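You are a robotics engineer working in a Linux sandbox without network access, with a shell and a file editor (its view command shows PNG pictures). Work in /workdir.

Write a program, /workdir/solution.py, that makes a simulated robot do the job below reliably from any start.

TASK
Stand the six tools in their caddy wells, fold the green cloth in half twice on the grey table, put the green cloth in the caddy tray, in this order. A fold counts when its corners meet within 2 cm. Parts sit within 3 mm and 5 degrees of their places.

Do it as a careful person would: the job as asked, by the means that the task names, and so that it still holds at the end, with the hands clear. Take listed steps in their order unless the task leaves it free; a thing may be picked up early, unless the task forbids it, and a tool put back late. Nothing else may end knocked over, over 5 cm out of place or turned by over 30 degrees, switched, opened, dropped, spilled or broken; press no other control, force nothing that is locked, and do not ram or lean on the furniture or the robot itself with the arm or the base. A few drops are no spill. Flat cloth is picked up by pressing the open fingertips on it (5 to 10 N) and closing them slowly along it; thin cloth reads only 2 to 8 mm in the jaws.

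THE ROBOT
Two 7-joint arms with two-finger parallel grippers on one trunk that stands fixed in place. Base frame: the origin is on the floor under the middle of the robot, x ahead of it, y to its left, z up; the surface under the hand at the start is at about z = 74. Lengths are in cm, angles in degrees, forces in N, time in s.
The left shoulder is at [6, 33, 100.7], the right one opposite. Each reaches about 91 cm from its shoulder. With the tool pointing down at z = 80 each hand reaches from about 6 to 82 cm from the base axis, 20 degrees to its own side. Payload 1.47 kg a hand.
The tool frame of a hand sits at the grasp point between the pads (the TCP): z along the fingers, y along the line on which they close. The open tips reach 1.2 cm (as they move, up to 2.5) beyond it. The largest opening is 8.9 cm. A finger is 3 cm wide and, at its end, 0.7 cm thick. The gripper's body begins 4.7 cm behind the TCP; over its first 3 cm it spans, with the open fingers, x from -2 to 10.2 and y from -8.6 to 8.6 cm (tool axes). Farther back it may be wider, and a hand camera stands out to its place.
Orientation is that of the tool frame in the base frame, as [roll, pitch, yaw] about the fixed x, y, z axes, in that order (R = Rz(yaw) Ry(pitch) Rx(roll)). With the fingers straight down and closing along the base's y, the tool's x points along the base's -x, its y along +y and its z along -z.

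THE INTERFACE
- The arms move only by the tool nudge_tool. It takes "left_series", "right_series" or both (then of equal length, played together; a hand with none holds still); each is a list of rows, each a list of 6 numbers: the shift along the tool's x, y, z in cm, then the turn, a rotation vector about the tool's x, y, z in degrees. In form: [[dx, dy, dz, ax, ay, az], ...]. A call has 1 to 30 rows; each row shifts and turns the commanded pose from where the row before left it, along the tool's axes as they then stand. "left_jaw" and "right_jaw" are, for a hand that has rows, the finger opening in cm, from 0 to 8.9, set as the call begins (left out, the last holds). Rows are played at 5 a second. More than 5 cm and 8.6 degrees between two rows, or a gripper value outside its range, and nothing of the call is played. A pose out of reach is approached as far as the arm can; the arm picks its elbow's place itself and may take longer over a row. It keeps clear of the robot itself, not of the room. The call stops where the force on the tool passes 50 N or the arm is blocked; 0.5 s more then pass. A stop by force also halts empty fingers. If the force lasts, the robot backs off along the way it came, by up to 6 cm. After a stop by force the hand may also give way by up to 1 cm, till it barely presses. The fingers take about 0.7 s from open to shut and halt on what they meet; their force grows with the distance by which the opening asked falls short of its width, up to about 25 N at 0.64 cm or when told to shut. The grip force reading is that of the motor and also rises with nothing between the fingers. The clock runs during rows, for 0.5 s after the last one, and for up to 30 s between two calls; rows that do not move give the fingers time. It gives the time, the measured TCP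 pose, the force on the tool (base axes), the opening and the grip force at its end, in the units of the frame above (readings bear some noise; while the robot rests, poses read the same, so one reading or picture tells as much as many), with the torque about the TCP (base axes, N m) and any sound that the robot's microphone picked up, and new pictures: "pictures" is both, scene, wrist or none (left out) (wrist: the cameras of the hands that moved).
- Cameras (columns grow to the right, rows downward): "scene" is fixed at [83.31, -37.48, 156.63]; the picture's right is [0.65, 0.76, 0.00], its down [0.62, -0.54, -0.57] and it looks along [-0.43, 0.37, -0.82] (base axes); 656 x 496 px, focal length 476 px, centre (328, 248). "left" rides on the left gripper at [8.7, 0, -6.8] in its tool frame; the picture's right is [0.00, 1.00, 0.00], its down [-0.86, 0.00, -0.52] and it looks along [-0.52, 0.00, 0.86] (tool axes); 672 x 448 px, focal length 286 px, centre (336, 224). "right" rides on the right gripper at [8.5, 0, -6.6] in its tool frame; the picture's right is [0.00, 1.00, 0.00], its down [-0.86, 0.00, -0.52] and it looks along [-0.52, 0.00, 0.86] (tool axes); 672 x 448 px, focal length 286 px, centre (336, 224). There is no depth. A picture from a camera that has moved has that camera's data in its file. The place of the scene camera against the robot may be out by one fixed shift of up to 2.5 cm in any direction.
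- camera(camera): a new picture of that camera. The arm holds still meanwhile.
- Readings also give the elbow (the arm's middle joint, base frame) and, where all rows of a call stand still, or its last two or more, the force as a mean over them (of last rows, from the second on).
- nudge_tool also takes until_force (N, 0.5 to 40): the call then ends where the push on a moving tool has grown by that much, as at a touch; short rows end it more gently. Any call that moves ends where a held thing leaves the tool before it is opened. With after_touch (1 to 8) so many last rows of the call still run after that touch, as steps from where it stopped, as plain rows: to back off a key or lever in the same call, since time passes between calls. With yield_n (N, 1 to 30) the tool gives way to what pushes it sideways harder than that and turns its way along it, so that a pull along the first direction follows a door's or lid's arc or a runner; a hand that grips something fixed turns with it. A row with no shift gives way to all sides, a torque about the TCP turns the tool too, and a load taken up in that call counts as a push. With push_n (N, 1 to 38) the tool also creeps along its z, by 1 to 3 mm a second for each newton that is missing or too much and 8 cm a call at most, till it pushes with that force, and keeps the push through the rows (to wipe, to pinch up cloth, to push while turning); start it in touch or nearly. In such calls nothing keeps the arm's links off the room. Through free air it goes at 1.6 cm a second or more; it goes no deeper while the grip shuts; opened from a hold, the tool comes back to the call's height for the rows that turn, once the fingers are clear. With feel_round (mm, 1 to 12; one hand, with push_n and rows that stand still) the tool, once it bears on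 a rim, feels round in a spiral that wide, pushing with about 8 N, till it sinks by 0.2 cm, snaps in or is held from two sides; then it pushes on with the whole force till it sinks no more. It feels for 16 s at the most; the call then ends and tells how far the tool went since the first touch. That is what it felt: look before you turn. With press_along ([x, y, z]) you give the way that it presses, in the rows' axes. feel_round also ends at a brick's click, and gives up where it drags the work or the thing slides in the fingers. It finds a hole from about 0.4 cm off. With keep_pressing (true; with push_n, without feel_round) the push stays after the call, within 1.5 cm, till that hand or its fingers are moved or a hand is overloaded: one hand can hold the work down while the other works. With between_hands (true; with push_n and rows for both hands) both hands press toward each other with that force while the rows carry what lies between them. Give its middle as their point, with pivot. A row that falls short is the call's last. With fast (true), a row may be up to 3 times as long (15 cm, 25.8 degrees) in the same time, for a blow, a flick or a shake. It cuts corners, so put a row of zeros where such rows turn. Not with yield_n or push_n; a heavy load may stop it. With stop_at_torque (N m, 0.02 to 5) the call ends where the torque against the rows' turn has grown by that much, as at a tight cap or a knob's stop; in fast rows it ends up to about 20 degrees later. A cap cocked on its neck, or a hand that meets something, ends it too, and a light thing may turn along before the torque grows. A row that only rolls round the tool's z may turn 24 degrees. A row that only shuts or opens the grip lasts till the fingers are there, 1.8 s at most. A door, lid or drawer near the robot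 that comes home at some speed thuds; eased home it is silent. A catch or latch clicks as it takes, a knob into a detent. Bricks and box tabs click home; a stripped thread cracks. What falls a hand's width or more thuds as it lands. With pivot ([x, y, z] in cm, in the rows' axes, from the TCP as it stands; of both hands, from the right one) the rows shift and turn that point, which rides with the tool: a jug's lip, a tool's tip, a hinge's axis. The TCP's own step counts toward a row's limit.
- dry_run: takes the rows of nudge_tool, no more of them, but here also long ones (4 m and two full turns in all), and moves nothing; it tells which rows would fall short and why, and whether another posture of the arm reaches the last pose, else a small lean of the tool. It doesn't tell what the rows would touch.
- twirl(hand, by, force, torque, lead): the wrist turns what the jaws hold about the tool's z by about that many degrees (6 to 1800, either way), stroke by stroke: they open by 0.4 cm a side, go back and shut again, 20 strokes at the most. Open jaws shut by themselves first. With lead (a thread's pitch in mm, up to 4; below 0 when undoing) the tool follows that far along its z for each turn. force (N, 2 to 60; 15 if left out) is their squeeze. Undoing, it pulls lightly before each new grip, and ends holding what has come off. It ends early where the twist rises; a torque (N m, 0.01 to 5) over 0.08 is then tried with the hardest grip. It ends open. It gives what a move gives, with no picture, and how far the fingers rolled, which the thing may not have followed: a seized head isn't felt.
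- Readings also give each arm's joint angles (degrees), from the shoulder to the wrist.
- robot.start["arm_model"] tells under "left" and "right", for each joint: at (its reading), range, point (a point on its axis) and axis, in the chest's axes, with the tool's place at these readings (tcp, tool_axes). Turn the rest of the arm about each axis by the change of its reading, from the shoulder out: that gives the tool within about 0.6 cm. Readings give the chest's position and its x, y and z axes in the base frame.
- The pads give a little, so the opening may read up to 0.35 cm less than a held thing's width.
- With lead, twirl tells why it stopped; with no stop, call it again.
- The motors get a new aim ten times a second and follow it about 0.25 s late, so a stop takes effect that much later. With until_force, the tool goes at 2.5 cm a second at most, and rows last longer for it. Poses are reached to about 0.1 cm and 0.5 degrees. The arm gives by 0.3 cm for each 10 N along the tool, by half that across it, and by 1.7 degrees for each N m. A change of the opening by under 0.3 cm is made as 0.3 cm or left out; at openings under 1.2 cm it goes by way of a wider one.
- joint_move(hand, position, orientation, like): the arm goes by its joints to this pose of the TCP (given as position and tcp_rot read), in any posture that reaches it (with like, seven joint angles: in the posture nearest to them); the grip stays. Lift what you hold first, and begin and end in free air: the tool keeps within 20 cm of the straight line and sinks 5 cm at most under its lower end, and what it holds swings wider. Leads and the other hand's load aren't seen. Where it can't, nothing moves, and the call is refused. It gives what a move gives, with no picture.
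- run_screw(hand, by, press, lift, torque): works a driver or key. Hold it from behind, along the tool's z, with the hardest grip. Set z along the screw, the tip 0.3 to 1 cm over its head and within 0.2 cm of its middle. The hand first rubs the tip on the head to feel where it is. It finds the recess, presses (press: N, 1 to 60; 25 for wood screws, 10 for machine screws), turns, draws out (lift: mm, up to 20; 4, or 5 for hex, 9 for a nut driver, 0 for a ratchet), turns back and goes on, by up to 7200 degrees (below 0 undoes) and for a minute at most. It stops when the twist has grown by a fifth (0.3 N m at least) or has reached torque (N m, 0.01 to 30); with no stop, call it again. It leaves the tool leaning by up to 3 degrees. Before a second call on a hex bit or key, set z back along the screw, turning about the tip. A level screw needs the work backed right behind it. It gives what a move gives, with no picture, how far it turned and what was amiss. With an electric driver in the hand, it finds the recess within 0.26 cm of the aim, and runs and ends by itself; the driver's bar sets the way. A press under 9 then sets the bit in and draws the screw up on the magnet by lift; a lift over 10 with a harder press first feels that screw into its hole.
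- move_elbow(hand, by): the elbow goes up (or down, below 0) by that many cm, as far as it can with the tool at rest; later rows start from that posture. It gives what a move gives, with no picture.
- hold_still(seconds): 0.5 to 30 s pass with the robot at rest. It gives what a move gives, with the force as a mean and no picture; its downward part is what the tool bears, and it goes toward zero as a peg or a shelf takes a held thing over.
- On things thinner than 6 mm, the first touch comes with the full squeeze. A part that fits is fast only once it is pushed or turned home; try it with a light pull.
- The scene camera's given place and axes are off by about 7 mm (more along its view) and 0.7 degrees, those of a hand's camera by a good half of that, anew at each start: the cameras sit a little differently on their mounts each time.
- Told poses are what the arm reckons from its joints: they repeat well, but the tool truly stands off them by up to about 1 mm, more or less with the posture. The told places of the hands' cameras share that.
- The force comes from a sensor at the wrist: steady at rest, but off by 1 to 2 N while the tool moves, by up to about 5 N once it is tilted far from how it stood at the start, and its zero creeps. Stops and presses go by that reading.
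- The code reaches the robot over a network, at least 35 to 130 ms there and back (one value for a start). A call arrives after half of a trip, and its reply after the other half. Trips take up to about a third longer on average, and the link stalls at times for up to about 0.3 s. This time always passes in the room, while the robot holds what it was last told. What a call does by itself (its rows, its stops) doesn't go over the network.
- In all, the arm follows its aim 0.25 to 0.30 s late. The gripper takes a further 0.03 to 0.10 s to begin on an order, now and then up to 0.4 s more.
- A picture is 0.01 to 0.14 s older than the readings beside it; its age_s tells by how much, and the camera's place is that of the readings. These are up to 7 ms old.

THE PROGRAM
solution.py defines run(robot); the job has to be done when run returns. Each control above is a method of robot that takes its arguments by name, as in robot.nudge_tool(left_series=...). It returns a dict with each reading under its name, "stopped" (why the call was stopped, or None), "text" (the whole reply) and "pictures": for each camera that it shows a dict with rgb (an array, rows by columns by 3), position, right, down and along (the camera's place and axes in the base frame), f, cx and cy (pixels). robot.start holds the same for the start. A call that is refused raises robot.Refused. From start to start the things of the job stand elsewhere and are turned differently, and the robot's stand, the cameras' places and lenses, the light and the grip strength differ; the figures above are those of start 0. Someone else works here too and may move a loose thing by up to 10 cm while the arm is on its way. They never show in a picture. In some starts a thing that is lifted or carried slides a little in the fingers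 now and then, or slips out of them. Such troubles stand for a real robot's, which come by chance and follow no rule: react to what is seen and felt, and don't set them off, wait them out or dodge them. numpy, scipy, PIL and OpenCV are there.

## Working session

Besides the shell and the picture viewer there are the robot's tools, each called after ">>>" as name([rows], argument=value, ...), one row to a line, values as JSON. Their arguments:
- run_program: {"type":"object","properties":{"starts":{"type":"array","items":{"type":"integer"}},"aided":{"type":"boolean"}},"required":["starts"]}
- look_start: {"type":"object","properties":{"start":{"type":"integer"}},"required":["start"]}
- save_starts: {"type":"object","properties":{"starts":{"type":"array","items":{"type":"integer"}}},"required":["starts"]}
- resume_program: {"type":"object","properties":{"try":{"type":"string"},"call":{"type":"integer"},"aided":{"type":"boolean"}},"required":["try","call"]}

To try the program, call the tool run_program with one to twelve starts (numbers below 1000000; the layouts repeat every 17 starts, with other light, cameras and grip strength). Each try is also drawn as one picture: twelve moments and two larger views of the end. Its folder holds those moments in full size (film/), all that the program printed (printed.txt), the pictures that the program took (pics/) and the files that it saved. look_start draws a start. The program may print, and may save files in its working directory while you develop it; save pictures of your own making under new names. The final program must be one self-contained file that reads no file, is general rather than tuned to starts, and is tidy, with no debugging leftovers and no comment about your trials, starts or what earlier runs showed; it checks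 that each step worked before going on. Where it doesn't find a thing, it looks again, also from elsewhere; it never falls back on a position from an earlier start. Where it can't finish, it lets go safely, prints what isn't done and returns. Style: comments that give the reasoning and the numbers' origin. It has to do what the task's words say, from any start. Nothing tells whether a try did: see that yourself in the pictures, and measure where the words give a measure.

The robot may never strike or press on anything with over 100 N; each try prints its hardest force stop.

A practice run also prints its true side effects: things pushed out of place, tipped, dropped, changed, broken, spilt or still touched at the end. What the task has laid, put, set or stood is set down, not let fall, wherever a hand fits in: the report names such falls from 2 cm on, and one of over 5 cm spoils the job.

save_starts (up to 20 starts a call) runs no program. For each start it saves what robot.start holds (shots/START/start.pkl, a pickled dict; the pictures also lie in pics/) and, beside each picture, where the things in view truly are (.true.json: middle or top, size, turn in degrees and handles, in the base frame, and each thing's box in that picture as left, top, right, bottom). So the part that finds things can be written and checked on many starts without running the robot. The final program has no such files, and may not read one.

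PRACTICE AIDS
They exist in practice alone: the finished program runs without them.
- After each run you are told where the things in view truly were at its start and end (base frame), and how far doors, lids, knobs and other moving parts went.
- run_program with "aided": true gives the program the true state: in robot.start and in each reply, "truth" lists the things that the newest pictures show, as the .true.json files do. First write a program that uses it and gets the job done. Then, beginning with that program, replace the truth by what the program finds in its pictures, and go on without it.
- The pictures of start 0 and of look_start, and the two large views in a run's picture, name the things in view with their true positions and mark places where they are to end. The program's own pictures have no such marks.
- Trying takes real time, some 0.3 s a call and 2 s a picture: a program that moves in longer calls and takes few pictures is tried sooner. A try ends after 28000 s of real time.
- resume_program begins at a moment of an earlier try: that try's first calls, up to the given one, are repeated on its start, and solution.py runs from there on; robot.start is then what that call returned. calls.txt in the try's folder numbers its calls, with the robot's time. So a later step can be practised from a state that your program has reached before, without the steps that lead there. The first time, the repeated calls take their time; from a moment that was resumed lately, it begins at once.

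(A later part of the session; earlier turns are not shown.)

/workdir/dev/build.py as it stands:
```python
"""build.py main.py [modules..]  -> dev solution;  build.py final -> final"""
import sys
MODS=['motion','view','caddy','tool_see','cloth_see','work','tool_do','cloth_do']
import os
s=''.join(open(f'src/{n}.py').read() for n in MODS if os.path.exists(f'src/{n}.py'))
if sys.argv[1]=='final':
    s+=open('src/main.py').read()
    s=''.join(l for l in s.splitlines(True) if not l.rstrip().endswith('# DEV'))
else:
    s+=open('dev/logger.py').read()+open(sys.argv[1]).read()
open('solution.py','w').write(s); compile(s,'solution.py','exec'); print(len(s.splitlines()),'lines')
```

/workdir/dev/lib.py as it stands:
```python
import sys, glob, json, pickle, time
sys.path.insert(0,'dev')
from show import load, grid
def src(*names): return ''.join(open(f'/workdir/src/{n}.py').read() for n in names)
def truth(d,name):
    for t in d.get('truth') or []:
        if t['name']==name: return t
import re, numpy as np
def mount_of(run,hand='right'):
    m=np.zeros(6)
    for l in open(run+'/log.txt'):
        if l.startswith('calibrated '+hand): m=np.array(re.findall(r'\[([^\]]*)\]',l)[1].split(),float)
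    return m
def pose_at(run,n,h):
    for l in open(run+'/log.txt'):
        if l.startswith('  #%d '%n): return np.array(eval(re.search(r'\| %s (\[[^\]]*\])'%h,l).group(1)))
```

```bash
cd /workdir && grep -H "== fold2" runs/*_start*/log.txt | cut -c1-200 | head -80; cat dev/top.py | head -60; cat dev/show.py
```

```text
runs/013_start0/log.txt:== fold2 [ 21.78  15.26   4.28 273.97] MEET [2.5, 7.2, 8.4, 8.7, 8.8, 11.9] 89
runs/013_start1/log.txt:== fold2 [ 22.94  16.36   4.11 307.56] MEET [4.0, 8.9, 11.9, 11.9, 14.9, 15.1] 99
runs/013_start11/log.txt:== fold2 [ 22.37  17.9    4.63 318.7 ] MEET [4.4, 11.3, 12.2, 13.3, 16.3, 17.8] 82
runs/013_start13/log.txt:== fold2 [ 22.57  18.26   4.51 325.43] MEET [2.1, 11.3, 12.5, 14.2, 16.1, 16.2] 119
runs/013_start6/log.txt:== fold2 [ 22.23  17.92   5.38 302.68] MEET [3.1, 9.9, 10.6, 13.8, 16.6, 19.1] 108
runs/014_start1/log.txt:== fold2 258 [16.34 16.39  0.92] MEET [1.7, 1.9, 2.5, 2.7, 3.5, 4.3] [-34.73 -27.54] 155
runs/014_start1/log.txt:== fold2 264 [16.69 16.14  0.67] MEET [0.8, 0.9, 1.3, 7.8, 7.8, 8.5] [ 0.52 -4.23] 170
runs/014_start11/log.txt:== fold2 285 [19.3  17.68  3.59] MEET [2.6, 4.8, 6.5, 7.8, 8.9, 10.2] [-42.36  11.13] 161
runs/014_start13/log.txt:== fold2 256 [16.19 16.05  0.36] MEET [0.8, 0.8, 0.9, 1.1, 1.4, 1.5] [-17.12  41.97] 143
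runs/014_start13/log.txt:== fold2 248 [15.89 16.    0.58] MEET [0.8, 0.9, 0.9, 1.3, 1.4, 1.6] [-16.84  40.91] 158
runs/014_start13/log.txt:== fold2 261 [16.63 16.09  0.61] MEET [0.4, 1.3, 1.3, 1.5, 1.6, 2.8] [-0.55 -4.63] 177
runs/014_start6/log.txt:== fold2 324 [21.25 18.74  4.34] MEET [6.6, 7.2, 12.3, 13.2, 15.6, 16.1] [-32.93  23.67] 154
runs/025_start0/log.txt:== fold2 300 [22.52 16.34  3.38] MEET [3.4, 11.1, 11.3, 13.8, 14.1, 14.2] [47.79  2.12] 234
runs/025_start12/log.txt:== fold2 320 [24.52 16.34  4.87] MEET [5.2, 9.3, 12.7, 13.0, 14.9, 17.7] [ -5.25 -40.48] 253
runs/025_start8/log.txt:== fold2 294 [18.9  16.79  1.66] MEET [0.8, 2.2, 3.1, 3.9, 4.5, 5.2] [-41.7    4.97] 219
runs/028_start4/log.txt:== fold2 266 [17.12 16.28  1.38] MEET [0.8, 1.0, 2.7, 3.0, 3.1, 3.3] [ 4.18 41.19] 239
runs/028_start6/log.txt:== fold2 263 [17.19 15.81  0.84] MEET [0.4, 1.2, 1.5, 1.7, 2.3, 2.7] [-35.56  23.42] 230
runs/029_start1/log.txt:== fold2 303 [23.3  15.86  3.85] MEET [3.9, 4.3, 7.1, 9.2, 11.4, 13.0] [-36.43 -23.11] 181
runs/029_start4/log.txt:== fold2 283 [19.92 16.64  2.96] MEET [2.8, 2.8, 3.4, 5.5, 5.5, 7.9] [ 6.76 44.17] 196
runs/029_start6/log.txt:== fold2 302 [22.83 15.86  3.63] MEET [0.5, 12.2, 12.5, 12.5, 12.9, 14.5] [-33.63  27.64] 234
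runs/029_start7/log.txt:== fold2 260 [16.29 16.23  0.54] MEET [0.9, 1.3, 1.4, 1.8, 2.1, 2.8] [-49.98   5.36] 205
runs/029_start7/log.txt:== fold2 176 [12.19 18.73  4.97] MEET [2.0, 2.7, 3.5, 4.6, 7.0, 7.8] [-30.18  10.09] 221
runs/033_start0/log.txt:== fold2 261 [18.26 15.63  2.46] MEET [0.7, 3.2, 3.7, 5.7, 6.1, 7.2] [55.22 -1.82] 213
runs/033_start1/log.txt:== fold2 265 [22.3  13.23  3.44] MEET [2.5, 6.7, 7.8, 11.5, 11.7, 13.4] [-34.87 -27.38] 198
runs/033_start10/log.txt:== fold2 271 [16.35 16.76  0.33] MEET [1.2, 1.6, 2.2, 2.5, 2.6, 2.8] [ 42.48 -12.17] 252
runs/033_start15/log.txt:== fold2 283 [23.37 14.02  2.76] MEET [6.7, 7.5, 7.6, 8.8, 10.1, 14.8] [42.47 28.31] 220
runs/033_start2/log.txt:== fold2 269 [16.81 16.99  1.43] MEET [1.7, 2.1, 2.2, 2.5, 3.2, 3.9] [-49.1   -9.25] 198
runs/033_start3/log.txt:== fold2 270 [17.46 15.78  0.52] MEET [1.4, 2.0, 3.1, 4.1, 6.0, 7.2] [-42.37   5.6 ] 213
runs/033_start5/log.txt:== fold2 269 [17.27 16.24  0.83] MEET [1.2, 2.4, 2.7, 2.9, 3.0, 3.4] [41.21 -0.26] 192
runs/033_start8/log.txt:== fold2 267 [25.64 12.15  3.61] MEET [1.7, 8.7, 8.9, 14.8, 16.3, 16.6] [-41.43   3.13] 170
"""top.py cols run:calls[:cams] ... : cloth as seen from above, true corners in red, found corners with doubt"""
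from lib import *
exec(src('motion','view','caddy','cloth_see'))
np.set_printoptions(precision=1,suppress=True,linewidth=200)
import os
HALF=float(os.environ.get("HALF",25))
def top(d,c,label,half=HALF,px=160/HALF*float(os.environ.get("Z",1))):
    v=View(d['pictures'][c]); o=Outline(v,TABLE+0.1); t=truth(d,'green cloth')
    mid=(o.points.min(0)+o.points.max(0))/2 if o.area else np.array([45,-35])
    st=np.arange(-half,half,1/px); G=np.stack(np.meshgrid(mid[0]-st,mid[1]-st,indexing='ij'),-1)
    im=np.clip(sample(v.rgb,v.pixels(on_level(G,TABLE+.1)))*170,0,255).astype(np.uint8)[...,::-1].copy()
    to=lambda p:(int((mid[1]-p[1]+half)*px),int((mid[0]-p[0]+half)*px))
    if t:
        for k,p in enumerate(t['own_corners']): cv2.circle(im,to(v.on_plane(v.pixels(p),TABLE+.1)),3,(0,0,255),-1 if p[2]<74.25 else 1); cv2.putText(im,'ABCD'[k],np.add(to(p),(-12,-3)),0,0.4,(0,0,200),1)
    for k in o.corners:
        if k.doubt<3: cv2.putText(im,'%.1f'%k.doubt,np.add(to(k.point),(3,10)),0,0.4,(160,0,0),1)
    cv2.putText(im,label+' a%d'%o.area,(3,13),0,0.45,(0,0,0),1); return im
if __name__=='__main__':
    ims=[]
    for a in sys.argv[2:]:
        parts=a.split(':')+['','']
        for run in sorted(glob.glob('runs/'+parts[0])):
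            if parts[1] in ('','=='):
                sel=[int(l.split()[-1]) for l in open(run+'/log.txt') if l.startswith('== ') and l.split()[-1].isdigit()]
                if not parts[1]: sel=[int(f[-7:-4]) for f in sorted(glob.glob(run+'/r[0-9]*.pkl'))]
            else:
                sel=[n for t in parts[1].split(',') for n in range(int(t.partition('-')[0]),int(t.partition('-')[2] or t)+1)]
            for n in sel:
                if not glob.glob(f'{run}/r{n:03d}.pkl'): continue
                d=load(f'{run}/r{n:03d}.pkl')
                for c in d['pictures']:
                    if c[0] in (parts[2] or 'lr'): ims.append(top(d,c,run[14:]+' #%d%s'%(n,c[0])))
    grid(ims,int(sys.argv[1]),1,'viz/a.png'); print(len(ims))
import sys, pickle, glob, cv2, numpy as np
def load(f):
    d=pickle.load(open(f,'rb'))
    for p in d['pictures'].values():
        if p['rgb'].ndim==1: p['rgb']=np.ascontiguousarray(cv2.imdecode(p['rgb'],1)[...,::-1])
    return d
def grid(ims,cols,scale,out):
    h=max(i.shape[0] for i in ims); w=max(i.shape[1] for i in ims)
    rows=(len(ims)+cols-1)//cols
    S=np.zeros((rows*h,cols*w,3),np.uint8)
    for k,i in enumerate(ims): S[k//cols*h:k//cols*h+i.shape[0],k%cols*w:k%cols*w+i.shape[1]]=i
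    cv2.imwrite(out,cv2.resize(S,None,fx=scale,fy=scale,interpolation=cv2.INTER_AREA if scale<1 else cv2.INTER_CUBIC))
if __name__=='__main__':
    # show.py cols scale run[:n,n,..[:cams]] ...
    cols,scale=int(sys.argv[1]),float(sys.argv[2]); ims=[]
    for a in sys.argv[3:]:
        parts=a.split(':')+['','']
        run=glob.glob('runs/'+parts[0])[0]
        fs=sorted(glob.glob(run+'/r[0-9]*.pkl'))
        if parts[1]:
            sel=set()
            for t in parts[1].split(','):
                lo,_,hi=t.partition('-'); sel|=set(range(int(lo),int(hi or lo)+1))
            fs=[f for f in fs if int(f[-7:-4]) in sel]
        for f in fs:
            for c,p in load(f)['pictures'].items():
                if parts[2] and c[0] not in parts[2]: continue
                i=np.ascontiguousarray(p['rgb'][:448,:,::-1]); cv2.putText(i,run.split('/')[-1]+' '+f[-7:-4]+c[0],(5,24),0,0.8,(0,255,255),2); ims.append(i)
    grid(ims,cols,scale,'viz/a.png'); print(len(ims))
```

```bash
cd /workdir && python3 dev/show.py 4 0.6 033_start3:186,200,205,208,213 033_start5:162,179,184,187,192 2>&1 | tail -3
```

```text
10
```

View /workdir/viz/a.png

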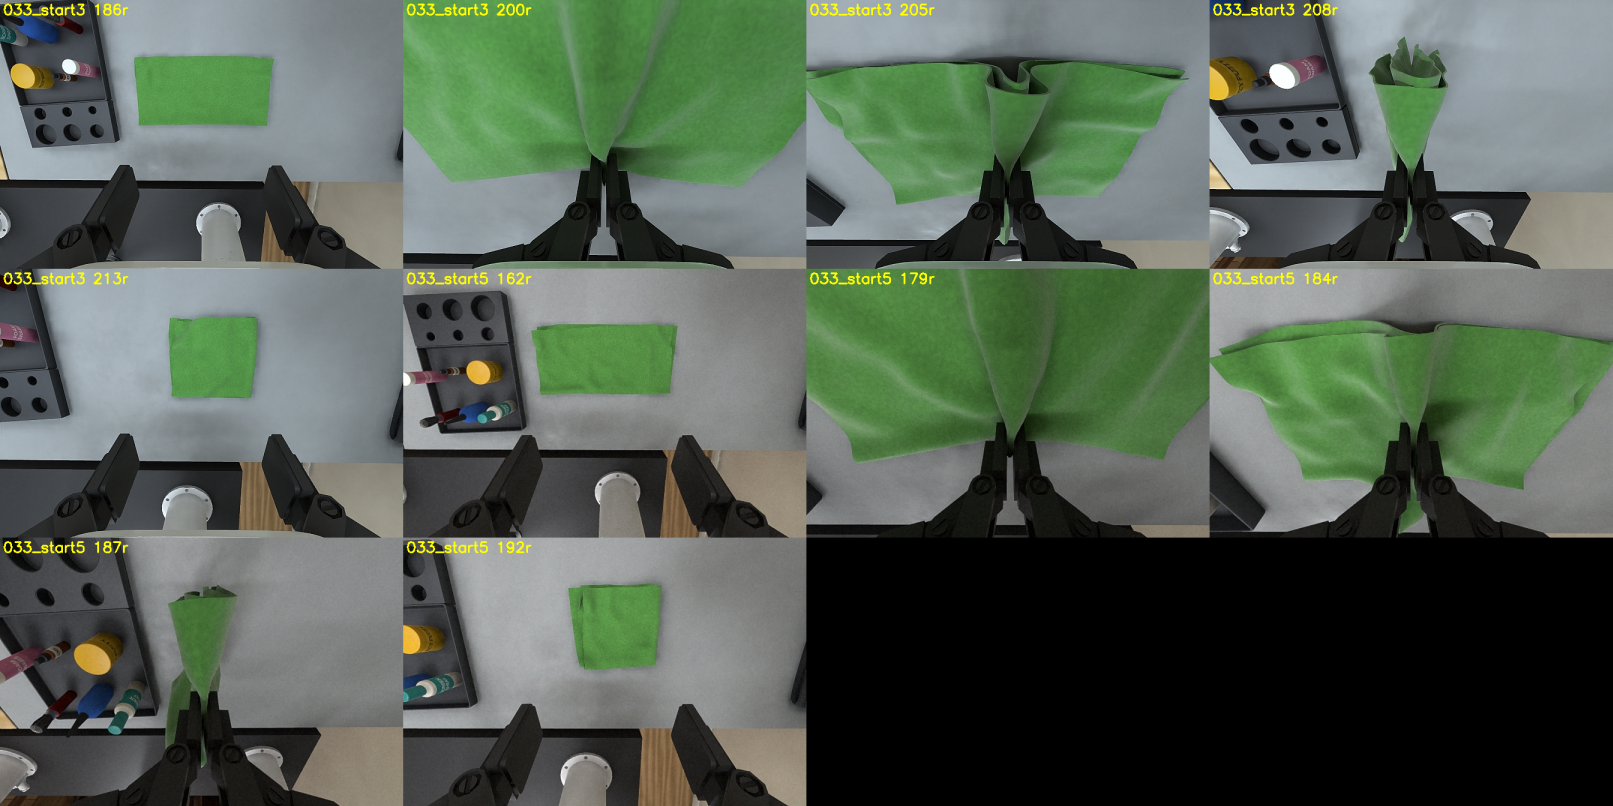

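```bash
cd /workdir && for r in 028_start4 028_start6 029_start7 033_start10 033_start2 033_start3 033_start5 033_start0; do echo $r; grep -B1 -E "== fold[12]" runs/$r/log.txt | grep -v '^--' | tail -4 | cut -c1-170; done; Z=1.3 HALF=12 python3 dev/top.py 4 028_start4:239 028_start6:230 029_start7:205 033_start10:252 033_start2:198 033_start3:213 033_start5:192 014_start13:143
```

```text
028_start4
  corners [[-5.3, 14.4, 0.4], [-5.6, -15.3, 0.1], [-4.2, 16.2, 0.1], [-4.1, -11.0, 0.1]]
== fold1 430 [16.93 28.64  2.49] MEET [2.2, 4.5, 25.4, 27.2, 29.6, 31.5] [ 3.46 33.78] 220
  corners [[-6.8, 8.3, 0.3], [-8.6, 5.7, 0.3], [-6.0, 7.7, 0.1], [-8.8, 6.5, 0.1]]
== fold2 266 [17.12 16.28  1.38] MEET [0.8, 1.0, 2.7, 3.0, 3.1, 3.3] [ 4.18 41.19] 239
028_start6
  corners [[-4.0, 15.7, 0.8], [-6.2, -14.4, 0.3], [-3.5, 14.8, 0.2], [-6.7, -15.1, 0.1]]
== fold1 424 [16.68 28.25  2.57] MEET [1.0, 1.2, 29.3, 30.1, 30.1, 31.0] [-27.74  19.09] 211
  corners [[-7.2, 7.4, 0.9], [-6.4, 7.9, 0.2], [-8.7, 7.8, 0.1], [-6.0, 7.8, 0.1]]
== fold2 263 [17.19 15.81  0.84] MEET [0.4, 1.2, 1.5, 1.7, 2.3, 2.7] [-35.56  23.42] 230
029_start7
  corners [[-7.8, 6.6, 1.5], [-7.8, 7.5, 1.3], [-7.1, 7.4, 0.1], [-6.4, 8.5, 0.1]]
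== fold2 260 [16.29 16.23  0.54] MEET [0.9, 1.3, 1.4, 1.8, 2.1, 2.8] [-49.98   5.36] 205
  corners [[-0.6, 9.5, 1.2], [-3.1, 9.7, 0.3], [3.8, 10.7, 0.2], [-3.4, 7.7, 0.1]]
== fold2 176 [12.19 18.73  4.97] MEET [2.0, 2.7, 3.5, 4.6, 7.0, 7.8] [-30.18  10.09] 221
033_start10
  corners [[-6.3, 14.9, 2.2], [-7.7, -15.8, 0.6], [-5.1, -15.6, 0.6], [-6.0, 15.8, 0.5]]
== fold1 516 [16.63 31.93  1.46] MEET [1.9, 2.6, 30.5, 30.8, 31.4, 31.7] [ 33.03 -10.09] 222
  corners [[-7.8, 7.9, 1.8], [-7.9, 5.2, 1.3], [-7.8, 6.1, 0.5], [-6.3, 6.6, 0.1]]
== fold2 271 [16.35 16.76  0.33] MEET [1.2, 1.6, 2.2, 2.5, 2.6, 2.8] [ 42.48 -12.17] 252
033_start2
  corners [[-7.9, 15.0, 1.2], [-5.3, -16.2, 0.9], [-8.2, -15.6, 0.4], [-7.3, 15.8, 0.1]]
== fold1 512 [16.46 31.78  0.59] MEET [1.5, 3.0, 30.6, 31.3, 31.4, 32.1] [-38.34  -7.47] 168
  corners [[-7.5, 7.1, 1.0], [-8.9, 5.5, 0.6], [-7.9, 8.6, 0.5], [-5.7, 7.5, 0.1]]
== fold2 269 [16.81 16.99  1.43] MEET [1.7, 2.1, 2.2, 2.5, 3.2, 3.9] [-49.1   -9.25] 198
033_start3
  corners [[-7.7, -15.3, 1.1], [-7.2, 16.0, 0.8], [-7.2, 15.6, 0.4], [-7.6, -15.7, 0.3]]
== fold1 504 [16.03 31.75  0.65] MEET [0.6, 0.9, 30.9, 31.3, 31.3, 31.7] [-32.29   4.97] 186
  corners [[-7.3, 7.0, 0.6], [-1.4, 6.1, 0.1], [-8.4, 7.8, 0.1], [-5.4, 7.1, 0.1]]
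== fold2 270 [17.46 15.78  0.52] MEET [1.4, 2.0, 3.1, 4.1, 6.0, 7.2] [-42.37   5.6 ] 213
033_start5
  corners [[-6.3, -16.0, 1.9], [-7.2, -15.1, 1.2], [-7.8, 14.7, 0.8], [-7.9, 16.0, 0.1]]
== fold1 507 [15.95 32.13  0.75] MEET [1.5, 1.5, 29.8, 30.8, 31.1, 32.2] [30.93  0.62] 162
  corners [[-5.9, 7.4, 2.5], [-6.6, 6.6, 2.3], [-8.7, 8.0, 0.8], [-6.5, 8.5, 0.1]]
== fold2 269 [17.27 16.24  0.83] MEET [1.2, 2.4, 2.7, 2.9, 3.0, 3.4] [41.21 -0.26] 192
033_start0
  corners [[-7.8, -16.0, 0.9], [-7.2, 15.5, 0.9], [-6.4, 16.4, 0.6], [-7.6, -15.3, 0.4]]
== fold1 490 [15.77 31.99  1.12] MEET [0.9, 1.3, 30.8, 31.5, 31.8, 32.5] [44.   -0.48] 183
  corners [[-6.7, 8.1, 1.0], [-6.7, 7.5, 0.7], [-9.5, 5.9, 0.1], [-2.7, 3.6, 0.1]]
== fold2 261 [18.26 15.63  2.46] MEET [0.7, 3.2, 3.7, 5.7, 6.1, 7.2] [55.22 -1.82] 213
8
```

View /workdir/viz/a.png

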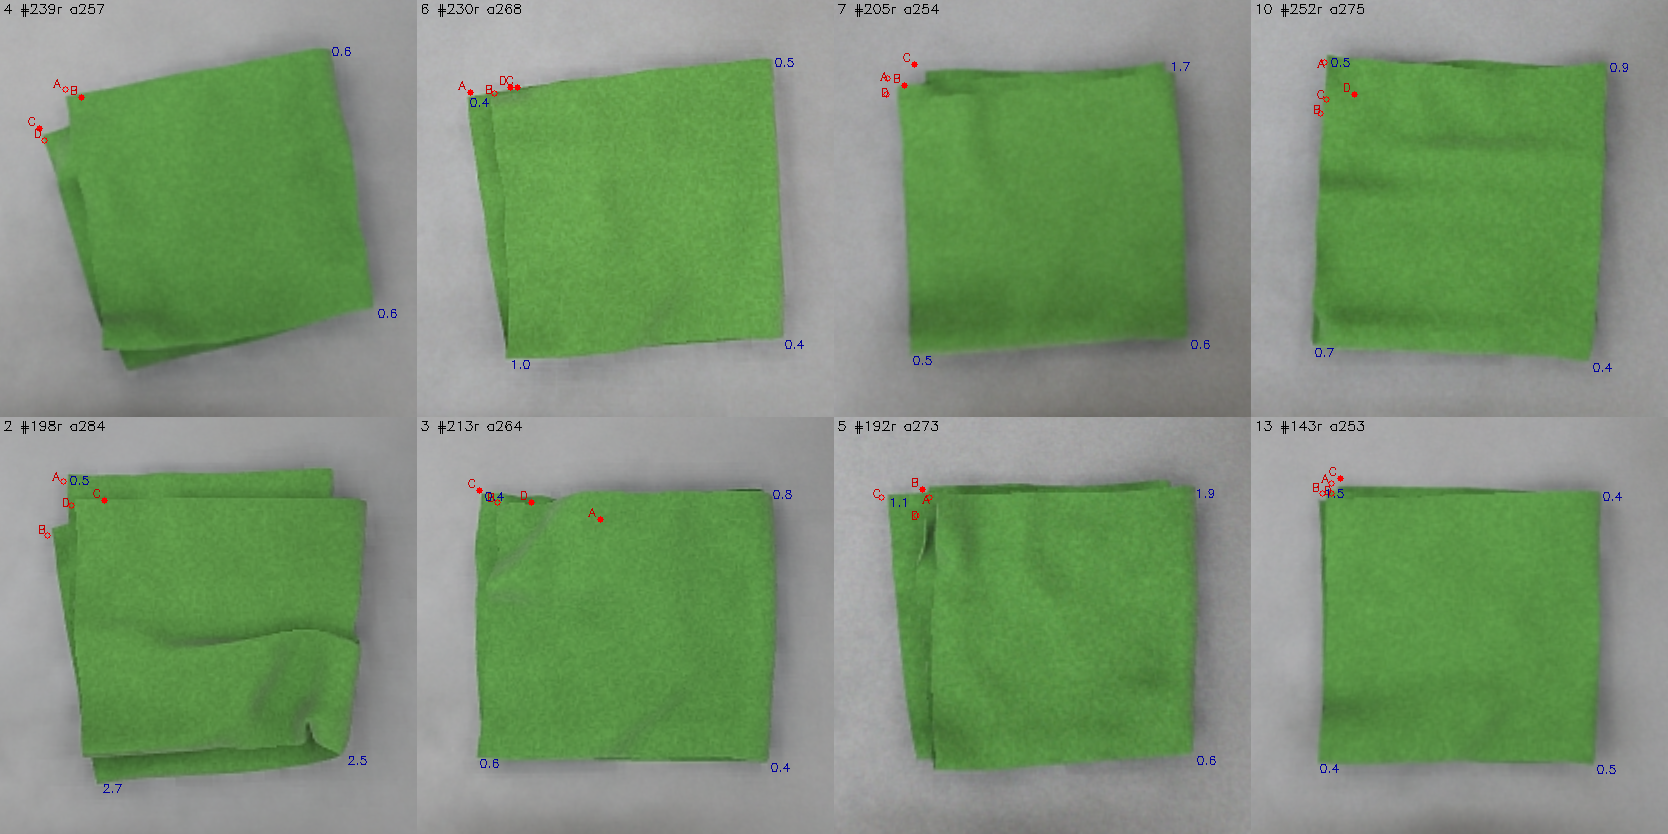

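```bash
cd /workdir && cat dev/m_catch.py; for f in runs/03[01]_start*/log.txt; do echo $f; grep -E '^\*\* ' $f | cut -c1-150 | head -14; done | head -150
```

```text
STEPS = 12; DOUBLE = (4.5, 5); BIAS = 0.15; SWAY = 0
def snapc(c):
    c.arms.stay(['right'], 1, pictures='wrist'); return DEV_corners(c)
def close(c, opening, push, slow, to=0):
    c.arms.stay(['right'], 2, push_n=push)
    if slow:
        for g in np.arange(opening - 0.5, max(to, 1.4), -0.5): c.arms.stay(['right'], 1, jaw=g, push_n=push)
    c.arms.stay(['right'], 1, jaw=to, push_n=push)
# name: opening, push, slow, across (toward free edge), lean, pre
VAR = {'base': (4.5, 6, 0, 0, 0, 0), 'slow': (4.5, 6, 1, 0, 0, 0), 'light': (4.5, 3, 1, 0, 0, 0), 'hard': (4.5, 10, 1, 0, 0, 0),
       'wide': (7, 6, 1, 0, 0, 0), 'pre': (4.5, 6, 0, 0, 0, 1), 'edge': (4, 6, 0, 7, -15, 0), 'lean': (4.5, 6, 0, 0, 15, 0)}
def catch(c, name, along):
    hands, arms = c.hands, c.arms
    opening, push, slow, off, lean, pre = VAR[name]
    o = hands.look(1); box = o.box(c.fold_way); C0 = DEV_corners(c)
    log('== before', box.size, DEV_meet(c))
    way = across(box.way) * np.sign(across(box.way) @ RIGHT)
    point = box.middle + along * way - off * box.way
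    p = hands.pinch_pose('right', point, heading(way), 6)[1]; p[4:] = -lean * box.way
    if pre:
        q = p.copy(); q[:2] += (box.length / 2 - 1.2) * box.way
        c.place.go(right=c.place.way_to('right', at_height(q, TABLE + 4)), jaw=6.5)
        arms.move(right=at_height(q, TABLE - 0.5), step=0.45, until_force=3)
        close(c, 6.5, 6, 0)
        arms.move(right=at_height(q, TABLE + 1.2), step=1); arms.stay(['right'], 1, jaw=opening); snapc(c)
        c.place.go(right=[at_height(q, TABLE + 2), at_height(p, TABLE + 2)], step=2)
    else:
        c.place.go(right=c.place.way_to('right', at_height(p, TABLE + 3)), jaw=opening)
    arms.move(right=at_height(p, TABLE - 0.5), step=0.45, until_force=3)
    close(c, opening, push, slow); gap = arms.gap('right'); hands.held = {'right': opening}
    arms.move(right=at_height(p, TABLE + 4), step=1.5); C2 = snapc(c)
    s = np.sign((C0[:, :2] - box.middle) @ way); inward = -s * ((C2 - C0)[:, :2] @ way)
    top = np.array([C0[k, 2] >= C0[s == s[k], 2].max() for k in range(4)])
    log('** catch', name, along, 'gap', gap, arms.gap('right'), 'top %.1f bottom %.1f' % (inward[top].sum(), inward[~top].sum()), inward, arms.robot.n)
    hands.press_open(push)
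def relay(c):
    hands = c.hands
    o = hands.look(1); box = o.box(c.fold_way); log('== before relay', box.size, DEV_meet(c))
    ends = sorted((box.to_base((box.edge(0, 1, s * (box.width / 2 - 3), 2) - 0.3, s * box.width / 2)) for s in (1, -1)), key=lambda p: -p[1])
    c.folds = 0; c.fold_once(o, ends); c.folds = 1
def run(robot):
    global SWAY
    rng = np.random.default_rng(int(abs(sum(robot.start['left_joint angles']) * 100 + sum(robot.start['right_position']) * 1000)))
    place = Workplace(Logged(robot)); place.find_caddy()
    for t in place.tools:
        tr = place.arms.robot.truth(t.name)
        if tr: t.foot = on_level(tr['centre'][:2], FLOOR)
    place.calibrate('right')
    c = ClothWork(place); c.allowed = 2.5; lays = 0; SWAY = rng.choice([0, 1.5])
    for k in range(7):
        try:
            o = c.hands.look(0); DEV_state(c, o, o.box(RIGHT))
            if k >= 3 and (ends := c.middle_line(o)) is not None: c.fold_once(o, ends)
            else: c.spreading.step(o)
            if c.folds: break
        except Setback as s:
            log('SETBACK', s); c.hands.put_down()
    if not c.folds: return
    names = list(rng.permutation(list(VAR)))
    try:
        for r in range(2):
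            for along in (0, 7, -7): catch(c, names.pop(), along)
            relay(c)
        o = c.hands.look(1); box = o.box(c.fold_way); DEV_state(c, o, box); c.fold_again(o, box)
        o = c.hands.look(2); DEV_state(c, o, o.box(c.fold_way))
    except (Setback, GiveUp) as s:
        log('SETBACK', s); c.hands.put_down()
runs/03[01]_start*/log.txtgrep: runs/03[01]_start*/log.txt: No such file or directory
```

```bash
cd /workdir && cat dev/m_ear.py dev/mk.py dev/v.sh; which gcc cc g++ clang; python3 -c "import mujoco" ; python3 -c "import numba"; nproc; free -g | head -2
```

```text
BIAS = 0.15; FOLD1 = (4.5, 8)
def diag(c, k):
    C = DEV_corners(c); return C[k], c.inward[k]
def hand_pose(c, point, inward, z):
    opts = [free_yaw('right', point, heading(inward) + t) for t in (90, -90)]
    yaw = max(opts, key=lambda o: min(o[1], 40) - 0.01 * abs(o[0] - c.arms.pose('right')[3]) - 5 * max(0, 1 - hand_clearance(pose(point, z, o[0]), 4.5, c.hands.balls)))[0]
    return pose(point, z, yaw)
def see(c, k, label):
    """close look straight down; the outermost edge along the diagonal and the true tip"""
    T, inward = diag(c, k)
    yaw = hand_pose(c, T[:2], inward, TABLE)[3]
    p = aimed(on_level(T[:2], TABLE), 82, yaw, off=12); here = c.arms.pose('right')
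    c.place.go(right=[at_height(here, max(here[2], 78)), p] if dist(here[:2], p[:2]) < 14 else c.place.way_to('right', p), jaw=0 , rest=1, look=True)
    o = Outline(c.place.view('right'), TABLE + 0.4); T = DEV_corners(c)[k]
    pts = o.points[o.seen & (np.linalg.norm(o.points - T[:2], axis=1) < 6)]
    on = (pts - T[:2]) @ inward; e = on.min(); front = pts[on < e + 0.5]
    width = np.ptp(front @ across(inward))
    log('** %s %s depth %.1f z %.1f width %.1f #%d' % ('ABCD'[k], label, -e, T[2] - TABLE, width, c.arms.robot.n))
    edge = front.mean(axis=0); edge = edge + (e - (edge - T[:2]) @ inward) * inward
    return T, edge, -e, width
def make(c, k):
    T, inward = diag(c, k); arms = c.arms
    p = hand_pose(c, T[:2] + c.rng.choice([2.3, 2.7]) * inward, inward, TABLE)
    c.place.go(right=c.place.way_to('right', at_height(p, TABLE + 3)), jaw=3.8)
    arms.move(right=at_height(p, TABLE - 0.5), step=0.45, until_force=3)
    arms.stay(['right'], 2, push_n=5); arms.stay(['right'], 1, jaw=0, push_n=5)
    arms.move(right=[at_height(p, TABLE + 1.5), pose(p[:2] - 1.5 * inward, TABLE + 0.6, p[3], -25 * inward)], step=1)
    arms.stay(['right'], 1, jaw=1.5)
    arms.move(right=[pose(p[:2] - 4 * inward, TABLE + 0.9, p[3], -25 * inward), pose(p[:2] - 4 * inward, TABLE + 4, p[3])], step=1.5)
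def over(c, point, inward, z):
    p = hand_pose(c, point, inward, z); here = c.arms.pose('right')
    c.place.go(right=[at_height(p, max(min(here[2], 80), TABLE + 3)), p], jaw=0, step=2); return p
def topple(c, edge, inward):
    p = over(c, edge - 1.2 * inward, inward, TABLE + 1.3)
    c.arms.move(right=pose(edge + 1.6 * inward, TABLE + 0.1, p[3]), step=0.4, until_force=4)
    c.arms.move(right=at_height(c.arms.pose('right'), TABLE + 3), step=1.5)
def pin(c, T, edge, inward, push):
    p = over(c, T[:2] - 0.3 * inward, inward, TABLE + 2)
    c.arms.move(right=at_height(p, TABLE - 0.5), step=0.45, until_force=1.5)
    c.arms.stay(['right'], 2, push_n=push)
    c.arms.move(right=c.arms.pose('right') + pose(2.5 * inward, 0, 0), step=0.3, push_n=push)
    c.arms.move(right=at_height(c.arms.pose('right'), TABLE + 3), step=1.5)
def comb(c, edge, inward, h):
    p = over(c, edge + 4.5 * inward, inward, TABLE + 1.8)
    c.arms.move(right=at_height(p, TABLE - 0.5), step=0.3, until_force=1.5)
    z = c.arms.pose('right')[2]; log('   touch z', z, c.arms.force('right'))
    c.arms.move(right=[at_height(p, z + h), pose(edge - 1.2 * inward, z + h, p[3])], step=0.8)
    c.arms.move(right=pose(edge - 1.6 * inward, z - 0.5, p[3]), step=0.2, until_force=4)
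    c.arms.move(right=at_height(c.arms.pose('right'), TABLE + 3), step=1.5)
def survey(c):
    o = c.hands.look(0); box = o.box(RIGHT); DEV_state(c, o, box)
    C = DEV_corners(c)
    c.inward = [-unit(np.sign((p[:2] - box.middle) @ box.axes.T) @ box.axes) for p in C]
    return o, box
def relay(c, o, box, flip, tips):
    ends = [min(o.corners, key=lambda k: dist(k.point, box.to_base(np.array(e) * 15.7))) for e in ((-1, -1), (1, -1))]
    hold = Hold(c.hands, o, *ends); hold.by_side = not tips
    least, ease, poses = hold.plan()
    if least < -4: log('** no hold'); return
    c.spreading.force_way = 1 if flip else -1
    c.spreading.lay_out(o, hold, poses); c.spreading.force_way = None
def guarded(c, f, *a):
    try: return f(c, *a)
    except (ValueError, TypeError, IndexError) as e: log("SETBACK code", repr(e))
    except Setback as s:
        log('SETBACK', s); c.hands.put_down()
        if 'get there' in str(s):
            for h in HANDS: c.place.straighten(h); c.place.park(h)
def is_ear(depth, width): return depth > 0.45 or width > 1.9
def under_trial(c, k):
    T, edge, depth, width = see(c, k, 'as is')
    if not is_ear(depth, width):
        make(c, k); T, edge, depth, width = see(c, k, 'made')
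    kind = c.rng.choice(['pin2', 'pin6', 'topple'])
    for n in range(3):
        if not is_ear(depth, width): break
        if T[2] > TABLE + 0.35: comb(c, edge, c.inward[k], 0.15); name = 'comb'
        elif kind == 'topple' or depth < 0.5: topple(c, edge, c.inward[k]); name = 'topple'
        else: pin(c, T, edge, c.inward[k], int(kind[3])); name = kind
        T, edge, depth, width = see(c, k, name)
    if not is_ear(depth, width):
        make(c, k); see(c, k, 'made')
def comb_trial(c, k):
    T, edge, depth, width = see(c, k, 'flipped')
    h = c.rng.choice([0.1, 0.25])
    for n in range(2):
        if not is_ear(depth, width): break
        comb(c, edge, c.inward[k], h)
        T, edge, depth, width = see(c, k, 'comb%.2f' % h)
def run(robot):
    rng = np.random.default_rng(int(abs(sum(robot.start['left_joint angles']) * 100 + sum(robot.start['right_position']) * 1000)))
    place = Workplace(Logged(robot)); place.find_caddy()
    for t in place.tools:
        tr = place.arms.robot.truth(t.name)
        if tr: t.foot = on_level(tr['centre'][:2], FLOOR)
    place.calibrate('right')
    c = ClothWork(place); c.rng = rng
    global RIDGE, LEAN, HOVER, SWAY
    SWAY = rng.choice([1.5, 2.5]); log("LAND", SWAY)
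    RIDGE = rng.choice([5, 6.5]); LEAN = rng.choice([0, 8]); HOVER = 0.4 + 0.02 * LEAN
    for k in range(6):
        o, box = survey(c)
        if o.area > 930 or k == 5: break
        guarded(c, lambda c: c.spreading.step(o))
    for k in (1, 3): guarded(c, under_trial, k)
    o, box = survey(c); tips = rng.random() < 0.5; log('** flip', 'tips' if tips else 'side')
    guarded(c, relay, o, box, True, tips)
    o, box = survey(c)
    for k in (1, 3): guarded(c, comb_trial, k)
    o, box = survey(c)
    guarded(c, lambda c: c.spreading.step(o))
    c.allowed = 3
    for k in range(3):
        o, box = survey(c)
        if (ends := c.middle_line(o)) is not None: guarded(c, lambda c: c.fold_once(o, ends))
        else: guarded(c, lambda c: c.spreading.step(o))
        if c.folds: break
    else: return
    o = c.hands.look(1); box = o.box(c.fold_way); DEV_state(c, o, box); log('** variant', RIDGE, LEAN); guarded(c, lambda c: c.fold_again(o, box))
    o = c.hands.look(2); DEV_state(c, o, o.box(c.fold_way))
"""mk.py RUN main.py : dev build for resuming RUN, with the calibration from its log"""
from lib import *
import subprocess
run='runs/'+sys.argv[1]
L=[l for l in open(run+'/log.txt') if l.startswith('calibrated')][-1]
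place=np.array(re.findall(r'\[([^\]]*)\]',L)[0].split(),float).tolist(); near,left=map(float,L.split()[-2:])
head=f'''
def resumed(robot):
    place = Workplace(Logged(robot))
    place.caddy = Caddy({place})
    place.mount = {{'left': np.array({mount_of(run,'left').tolist()}), 'right': np.array({mount_of(run).tolist()})}}
    place.table.near, place.table.left = {near}, {left}
    for t in place.tools: t.foot = on_level(place.caddy.well(t.well), FLOOR)
    return place, ClothWork(place)
def snap(c, label):
    c.arms.stay(['right'], 1, pictures='wrist')
    log('**', label, DEV_meet(c), DEV_corners(c).tolist(), c.arms.robot.n)
'''
open('dev/_main.py','w').write(head+open(sys.argv[2]).read())
subprocess.run(['python3','dev/build.py','dev/_main.py'])
# v.sh RUN main.py 'VARIANT'
(cat dev/$2; echo "VARIANT = $3") > dev/_v.py; python3 dev/mk.py $1 dev/_v.py
2
               total        used        free      shared  buff/cache   available
Mem:               3           0           3           0           0           3which: no gcc in (/usr/local/sbin:/usr/local/bin:/usr/sbin:/usr/bin:/sbin:/bin)
which: no cc in (/usr/local/sbin:/usr/local/bin:/usr/sbin:/usr/bin:/sbin:/bin)
which: no g++ in (/usr/local/sbin:/usr/local/bin:/usr/sbin:/usr/bin:/sbin:/bin)
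which: no clang in (/usr/local/sbin:/usr/local/bin:/usr/sbin:/usr/bin:/sbin:/bin)
Traceback (most recent call last):
  File "<string>", line 1, in <module>
    import numba
ModuleNotFoundError: No module named 'numba'
```

```bash
cd /workdir && ls runs | sed 's/_start.*//' | uniq -c | tr '\n' ' '; echo; grep -H -E '^\*\* (catch|hang)' runs/0[23][0-2]*_*/log.txt runs/02[6-9]*/log.txt 2>/dev/null | cut -c1-170 | head -70; ls runs/030* runs/031* | head -30
```

```text
      1 002       1 003       1 004       3 005       8 006       1 007      10 008       4 009       2 010      12 011       8 012       8 013       8 014       1 015       1 016       1 017       1 018       1 019       1 020       1 021       1 022       1 023       1 024      12 025       1 026       1 027      12 028      12 029       1 030       1 031      12 032      12 033 
runs/020_start13/log.txt:** hang MEET [1.2, 1.3, 1.4, 2.0, 2.2, 3.1] [[49.8, -23.3, 80.9], [49.1, -23.9, 80.1], [49.5, -25.1, 79.7], [48.9, -23.0, 81.9]] 9
runs/020_start13/log.txt:** hang MEET [1.5, 1.6, 1.7, 2.5, 2.8, 3.8] [[51.0, -25.0, 84.0], [50.0, -25.3, 82.8], [50.3, -26.7, 82.3], [50.2, -24.6, 85.5]] 24
runs/020_start13/log.txt:** hang MEET [1.3, 1.6, 1.6, 2.1, 3.0, 3.6] [[50.6, -25.9, 84.3], [49.8, -26.7, 83.1], [49.9, -28.1, 82.4], [49.5, -25.6, 84.9]] 39
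runs/021_start13/log.txt:** hang MEET [0.6, 1.3, 1.6, 1.7, 2.4, 2.7] [[50.2, -24.6, 80.4], [49.7, -25.7, 79.4], [50.2, -25.7, 79.1], [49.3, -24.2, 81.2]] 9
runs/021_start13/log.txt:** hang MEET [1.4, 1.5, 1.8, 2.1, 3.0, 3.9] [[49.8, -25.1, 80.9], [48.9, -25.7, 80.0], [48.8, -26.6, 78.5], [48.8, -24.7, 81.9]] 23
runs/022_start13/log.txt:** hang MEET [1.7, 3.3, 4.0, 5.6, 8.6, 9.6] [[49.9, -25.0, 79.8], [47.8, -26.9, 78.2], [47.0, -30.7, 74.1], [49.0, -23.8, 80.5]] 9
runs/028_start0/log.txt:** catch hard 0 gap 0.8 0.48 top 5.2 bottom 4.6 [2.4 2.8 2.3 2.3] 125
runs/028_start0/log.txt:** catch slow 7 gap 1.04 1.0 top 3.8 bottom 2.4 [1.8  1.99 0.89 1.5 ] 142
runs/028_start0/log.txt:** catch edge -7 gap 0.24 0.24 top 3.3 bottom 1.2 [2.88 0.42 0.52 0.68] 153
runs/028_start0/log.txt:** catch light 0 gap 0.68 0.36 top 6.5 bottom 5.1 [3.9 2.6 2.4 2.7] 190
runs/028_start0/log.txt:** catch wide 7 gap 0.44 0.44 top 0.9 bottom 3.0 [0.   0.87 3.   0.  ] 212
runs/028_start0/log.txt:** catch lean -7 gap 0.44 0.32 top 1.1 bottom 2.4 [ 1.12  0.1  -0.    2.32] 223
runs/028_start11/log.txt:** catch hard 0 gap 0.42 0.42 top 5.8 bottom 5.0 [2.4  2.91 2.9  2.6 ] 148
runs/028_start11/log.txt:** catch lean 7 gap 0.3 0.27 top 3.0 bottom 4.1 [4.1  2.99 0.   0.  ] 159
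runs/028_start11/log.txt:** catch slow -7 gap 0.95 0.95 top 2.6 bottom 0.6 [ 0.  -0.1  2.7  0.6] 176
runs/028_start16/log.txt:** catch hard 0 gap 0.67 0.36 top 7.3 bottom 2.2 [2.39 2.2  2.3  2.58] 78
runs/028_start16/log.txt:** catch wide 7 gap 0.43 0.43 top 3.7 bottom 3.9 [0.1  3.93 3.55 0.  ] 100
runs/028_start16/log.txt:** catch edge -7 gap 0.41 0.41 top 2.0 bottom 2.9 [ 3.74 -0.82 -0.82  2.81] 111
runs/028_start2/log.txt:** catch lean 0 gap 0.36 0.36 top 4.8 bottom 4.4 [2.2 2.6 2.2 2.2] 85
runs/028_start2/log.txt:** catch light 7 gap 0.99 0.99 top 1.5 bottom 0.5 [0.   1.48 0.49 0.  ] 102
runs/028_start2/log.txt:** catch pre -7 gap 0.44 0.44 top 3.9 bottom 4.1 [3.62 0.3  0.2  3.92] 120
runs/028_start2/log.txt:** catch base 0 gap 0.68 0.39 top 5.3 bottom 5.4 [2.9  2.41 2.61 2.8 ] 145
runs/028_start2/log.txt:** catch hard 7 gap 0.52 0.47 top 0.1 bottom 3.0 [0.   0.07 3.03 0.  ] 162
runs/028_start2/log.txt:** catch slow -7 gap 0.91 0.88 top 1.7 bottom 1.3 [ 1.81 -0.1  -0.    1.32] 179
runs/028_start4/log.txt:** catch light 0 gap 0.48 0.48 top 5.0 bottom 4.5 [2.1 2.9 2.4 2.1] 102
runs/028_start4/log.txt:** catch edge 7 gap 1.01 1.01 top 5.1 bottom 3.0 [1.58 3.53 1.62 1.38] 113
runs/028_start4/log.txt:** catch lean -7 gap 0.4 0.32 top 4.7 bottom 4.0 [3.78 0.88 0.88 3.1 ] 124
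runs/028_start4/log.txt:** catch pre 0 gap 0.4 0.4 top 10.9 bottom 4.4 [3.71 4.78 4.38 2.41] 156
runs/028_start4/log.txt:** catch wide 7 gap 0.84 0.84 top 3.3 bottom 1.2 [0.   3.33 1.23 0.  ] 178
runs/028_start4/log.txt:** catch slow -7 gap 0.97 0.88 top 3.0 bottom 1.4 [ 2.9  0.1 -0.   1.4] 195
runs/028_start5/log.txt:** catch wide 0 gap 0.64 0.52 top 11.6 bottom 4.4 [4.4 4.5 4.3 2.8] 97
runs/028_start5/log.txt:** catch light 7 gap 0.64 0.36 top 0.1 bottom 3.1 [3.09 0.08 0.   0.  ] 114
runs/028_start5/log.txt:** catch lean -7 gap 0.76 0.36 top 2.8 bottom 0.0 [-0.    0.1  -0.71  3.4 ] 125
runs/028_start6/log.txt:** catch lean 0 gap 0.29 0.29 top 5.9 bottom 5.7 [2.2 2.3 3.6 3.5] 93
runs/028_start6/log.txt:** catch slow 7 gap 0.4 0.4 top 3.3 bottom 3.3 [0.61 0.7  2.61 2.71] 110
runs/028_start6/log.txt:** catch wide -7 gap 0.4 0.4 top 4.9 bottom 4.2 [3.3  3.79 1.09 0.89] 132
runs/028_start6/log.txt:** catch hard 0 gap 0.4 0.36 top 5.2 bottom 5.2 [2.37 2.38 2.86 2.86] 163
runs/028_start6/log.txt:** catch pre 7 gap 0.43 0.43 top 5.9 bottom 5.9 [2.22 2.32 3.62 3.73] 181
runs/028_start6/log.txt:** catch base -7 gap 0.36 0.36 top 2.7 bottom 3.4 [ 3.41  2.74 -0.   -0.  ] 192
runs/028_start7/log.txt:** catch hard 0 gap 0.24 0.24 top 5.0 bottom 5.1 [2.39 2.52 2.61 2.58] 116
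runs/028_start7/log.txt:** catch pre 7 gap 0.76 0.73 top -0.4 bottom 1.0 [ 0.89 -0.35 -1.26  1.3 ] 134
runs/028_start7/log.txt:** catch wide -7 gap 0.73 0.32 top 4.1 bottom 5.3 [2.27 1.57 1.87 3.78] 156
runs/028_start8/log.txt:** catch edge 0 gap 0.28 0.28 top 4.2 bottom 0.6 [0.1  2.02 2.17 0.49] 110
runs/028_start8/log.txt:** catch wide 7 gap 0.8 0.73 top 6.3 bottom 5.0 [2.71 2.71 3.6  2.31] 132
runs/028_start8/log.txt:** catch pre -7 gap 0.35 0.35 top 2.3 bottom 3.5 [2.38 1.3  1.02 1.11] 150
runs/029_start1/log.txt:** hang 0.25 MEET [0.4, 2.0, 28.9, 29.3, 30.2, 30.6] [[2.5, 29.5, -13.9], [-0.8, -0.5, -14.4], [-0.7, -0.9, -14.4], [2.4, 28.2, -12.4]] 155
runs/029_start1/log.txt:** hang 0.22 MEET [3.9, 4.0, 4.3, 8.2, 10.3, 11.1] [[2.7, -0.4, -17.2], [0.1, -8.2, -17.4], [6.7, -0.5, -15.5], [3.7, 1.8, -14.2]] 176
runs/029_start10/log.txt:** hang 0.23 MEET [0.5, 2.9, 28.0, 28.5, 30.7, 31.2] [[0.5, -1.0, -14.4], [0.5, -0.5, -14.3], [0.3, 30.2, -12.8], [0.9, 27.4, -12.4]] 283
runs/029_start10/log.txt:** hang 0.92 MEET [2.5, 5.7, 6.1, 12.5, 14.7, 16.2] [[-2.2, -12.6, -16.6], [6.8, -1.4, -13.3], [6.7, 0.8, -14.5], [1.3, -0.6, -15.8]] 304
runs/029_start2/log.txt:** hang 0.23 MEET [1.9, 4.2, 25.7, 27.4, 29.4, 31.0] [[-0.5, -1.0, -14.6], [0.5, 28.4, -13.5], [0.6, 30.0, -14.5], [0.1, 2.7, -12.7]] 235
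runs/029_start3/log.txt:** hang 0.24 MEET [1.6, 2.1, 29.9, 30.7, 30.8, 31.7] [[0.8, 30.1, -13.0], [0.2, -0.6, -14.5], [-1.1, -1.5, -14.1], [-1.0, 29.3, -13.6]] 145
runs/029_start4/log.txt:** hang 0.27 MEET [1.0, 1.5, 30.5, 30.9, 31.0, 31.4] [[1.4, 30.0, -13.3], [-0.2, -0.8, -14.5], [0.6, -1.4, -14.6], [2.7, 29.5, -12.7]] 170
runs/029_start4/log.txt:** hang 0.21 MEET [2.5, 2.8, 3.1, 4.0, 5.8, 6.8] [[5.5, 2.4, -17.4], [6.5, 1.5, -14.6], [9.5, 1.6, -11.9], [4.9, 3.4, -14.9]] 191
runs/029_start5/log.txt:** hang 0.24 MEET [0.9, 2.5, 30.8, 31.1, 31.1, 31.5] [[1.5, 29.8, -14.3], [0.5, -1.3, -14.3], [-0.3, -1.6, -14.6], [-1.0, 29.5, -14.4]] 154
runs/029_start6/log.txt:** hang 1.01 MEET [1.7, 1.9, 29.6, 30.8, 31.1, 32.3] [[-0.2, 30.4, -14.2], [0.6, 28.9, -14.1], [0.5, -1.9, -13.3], [-0.7, -0.7, -14.2]] 208
runs/029_start6/log.txt:** hang 0.22 MEET [1.3, 2.9, 3.1, 15.1, 15.8, 16.5] [[6.1, 1.2, -16.9], [7.3, 0.6, -14.1], [6.5, -0.4, -14.5], [-3.8, -11.1, -17.4]] 229
runs/029_start6/log.txt:** hang 0.25 MEET [0.7, 1.3, 30.1, 30.6, 31.1, 31.6] [[-0.6, 30.1, -14.1], [0.1, -0.5, -14.4], [-0.7, -1.5, -14.7], [-0.9, 29.6, -13.8]] 287
runs/029_start7/log.txt:** hang 0.27 MEET [1.1, 1.5, 29.8, 30.0, 31.0, 31.2] [[0.8, 29.9, -14.4], [-0.4, 0.1, -13.7], [0.2, -1.1, -14.4], [1.3, 30.1, -13.4]] 179
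runs/029_start7/log.txt:** hang 0.59 MEET [1.0, 1.5, 2.2, 2.6, 2.8, 3.6] [[6.2, 2.7, -14.8], [6.3, 0.6, -14.2], [7.8, 0.5, -14.2], [5.2, 2.9, -14.8]] 200
runs/029_start8/log.txt:** hang 0.24 MEET [2.0, 3.1, 29.9, 31.0, 31.1, 32.3] [[-0.2, 30.6, -14.8], [-0.6, -0.5, -15.9], [0.5, -1.7, -13.3], [0.3, 29.3, -13.4]] 155
runs/030_start10:
calls.txt
film
film.png
pics
printed.txt
solution.py

runs/031_start2:
calls.txt
film
film.png
pics
printed.txt
solution.py
```

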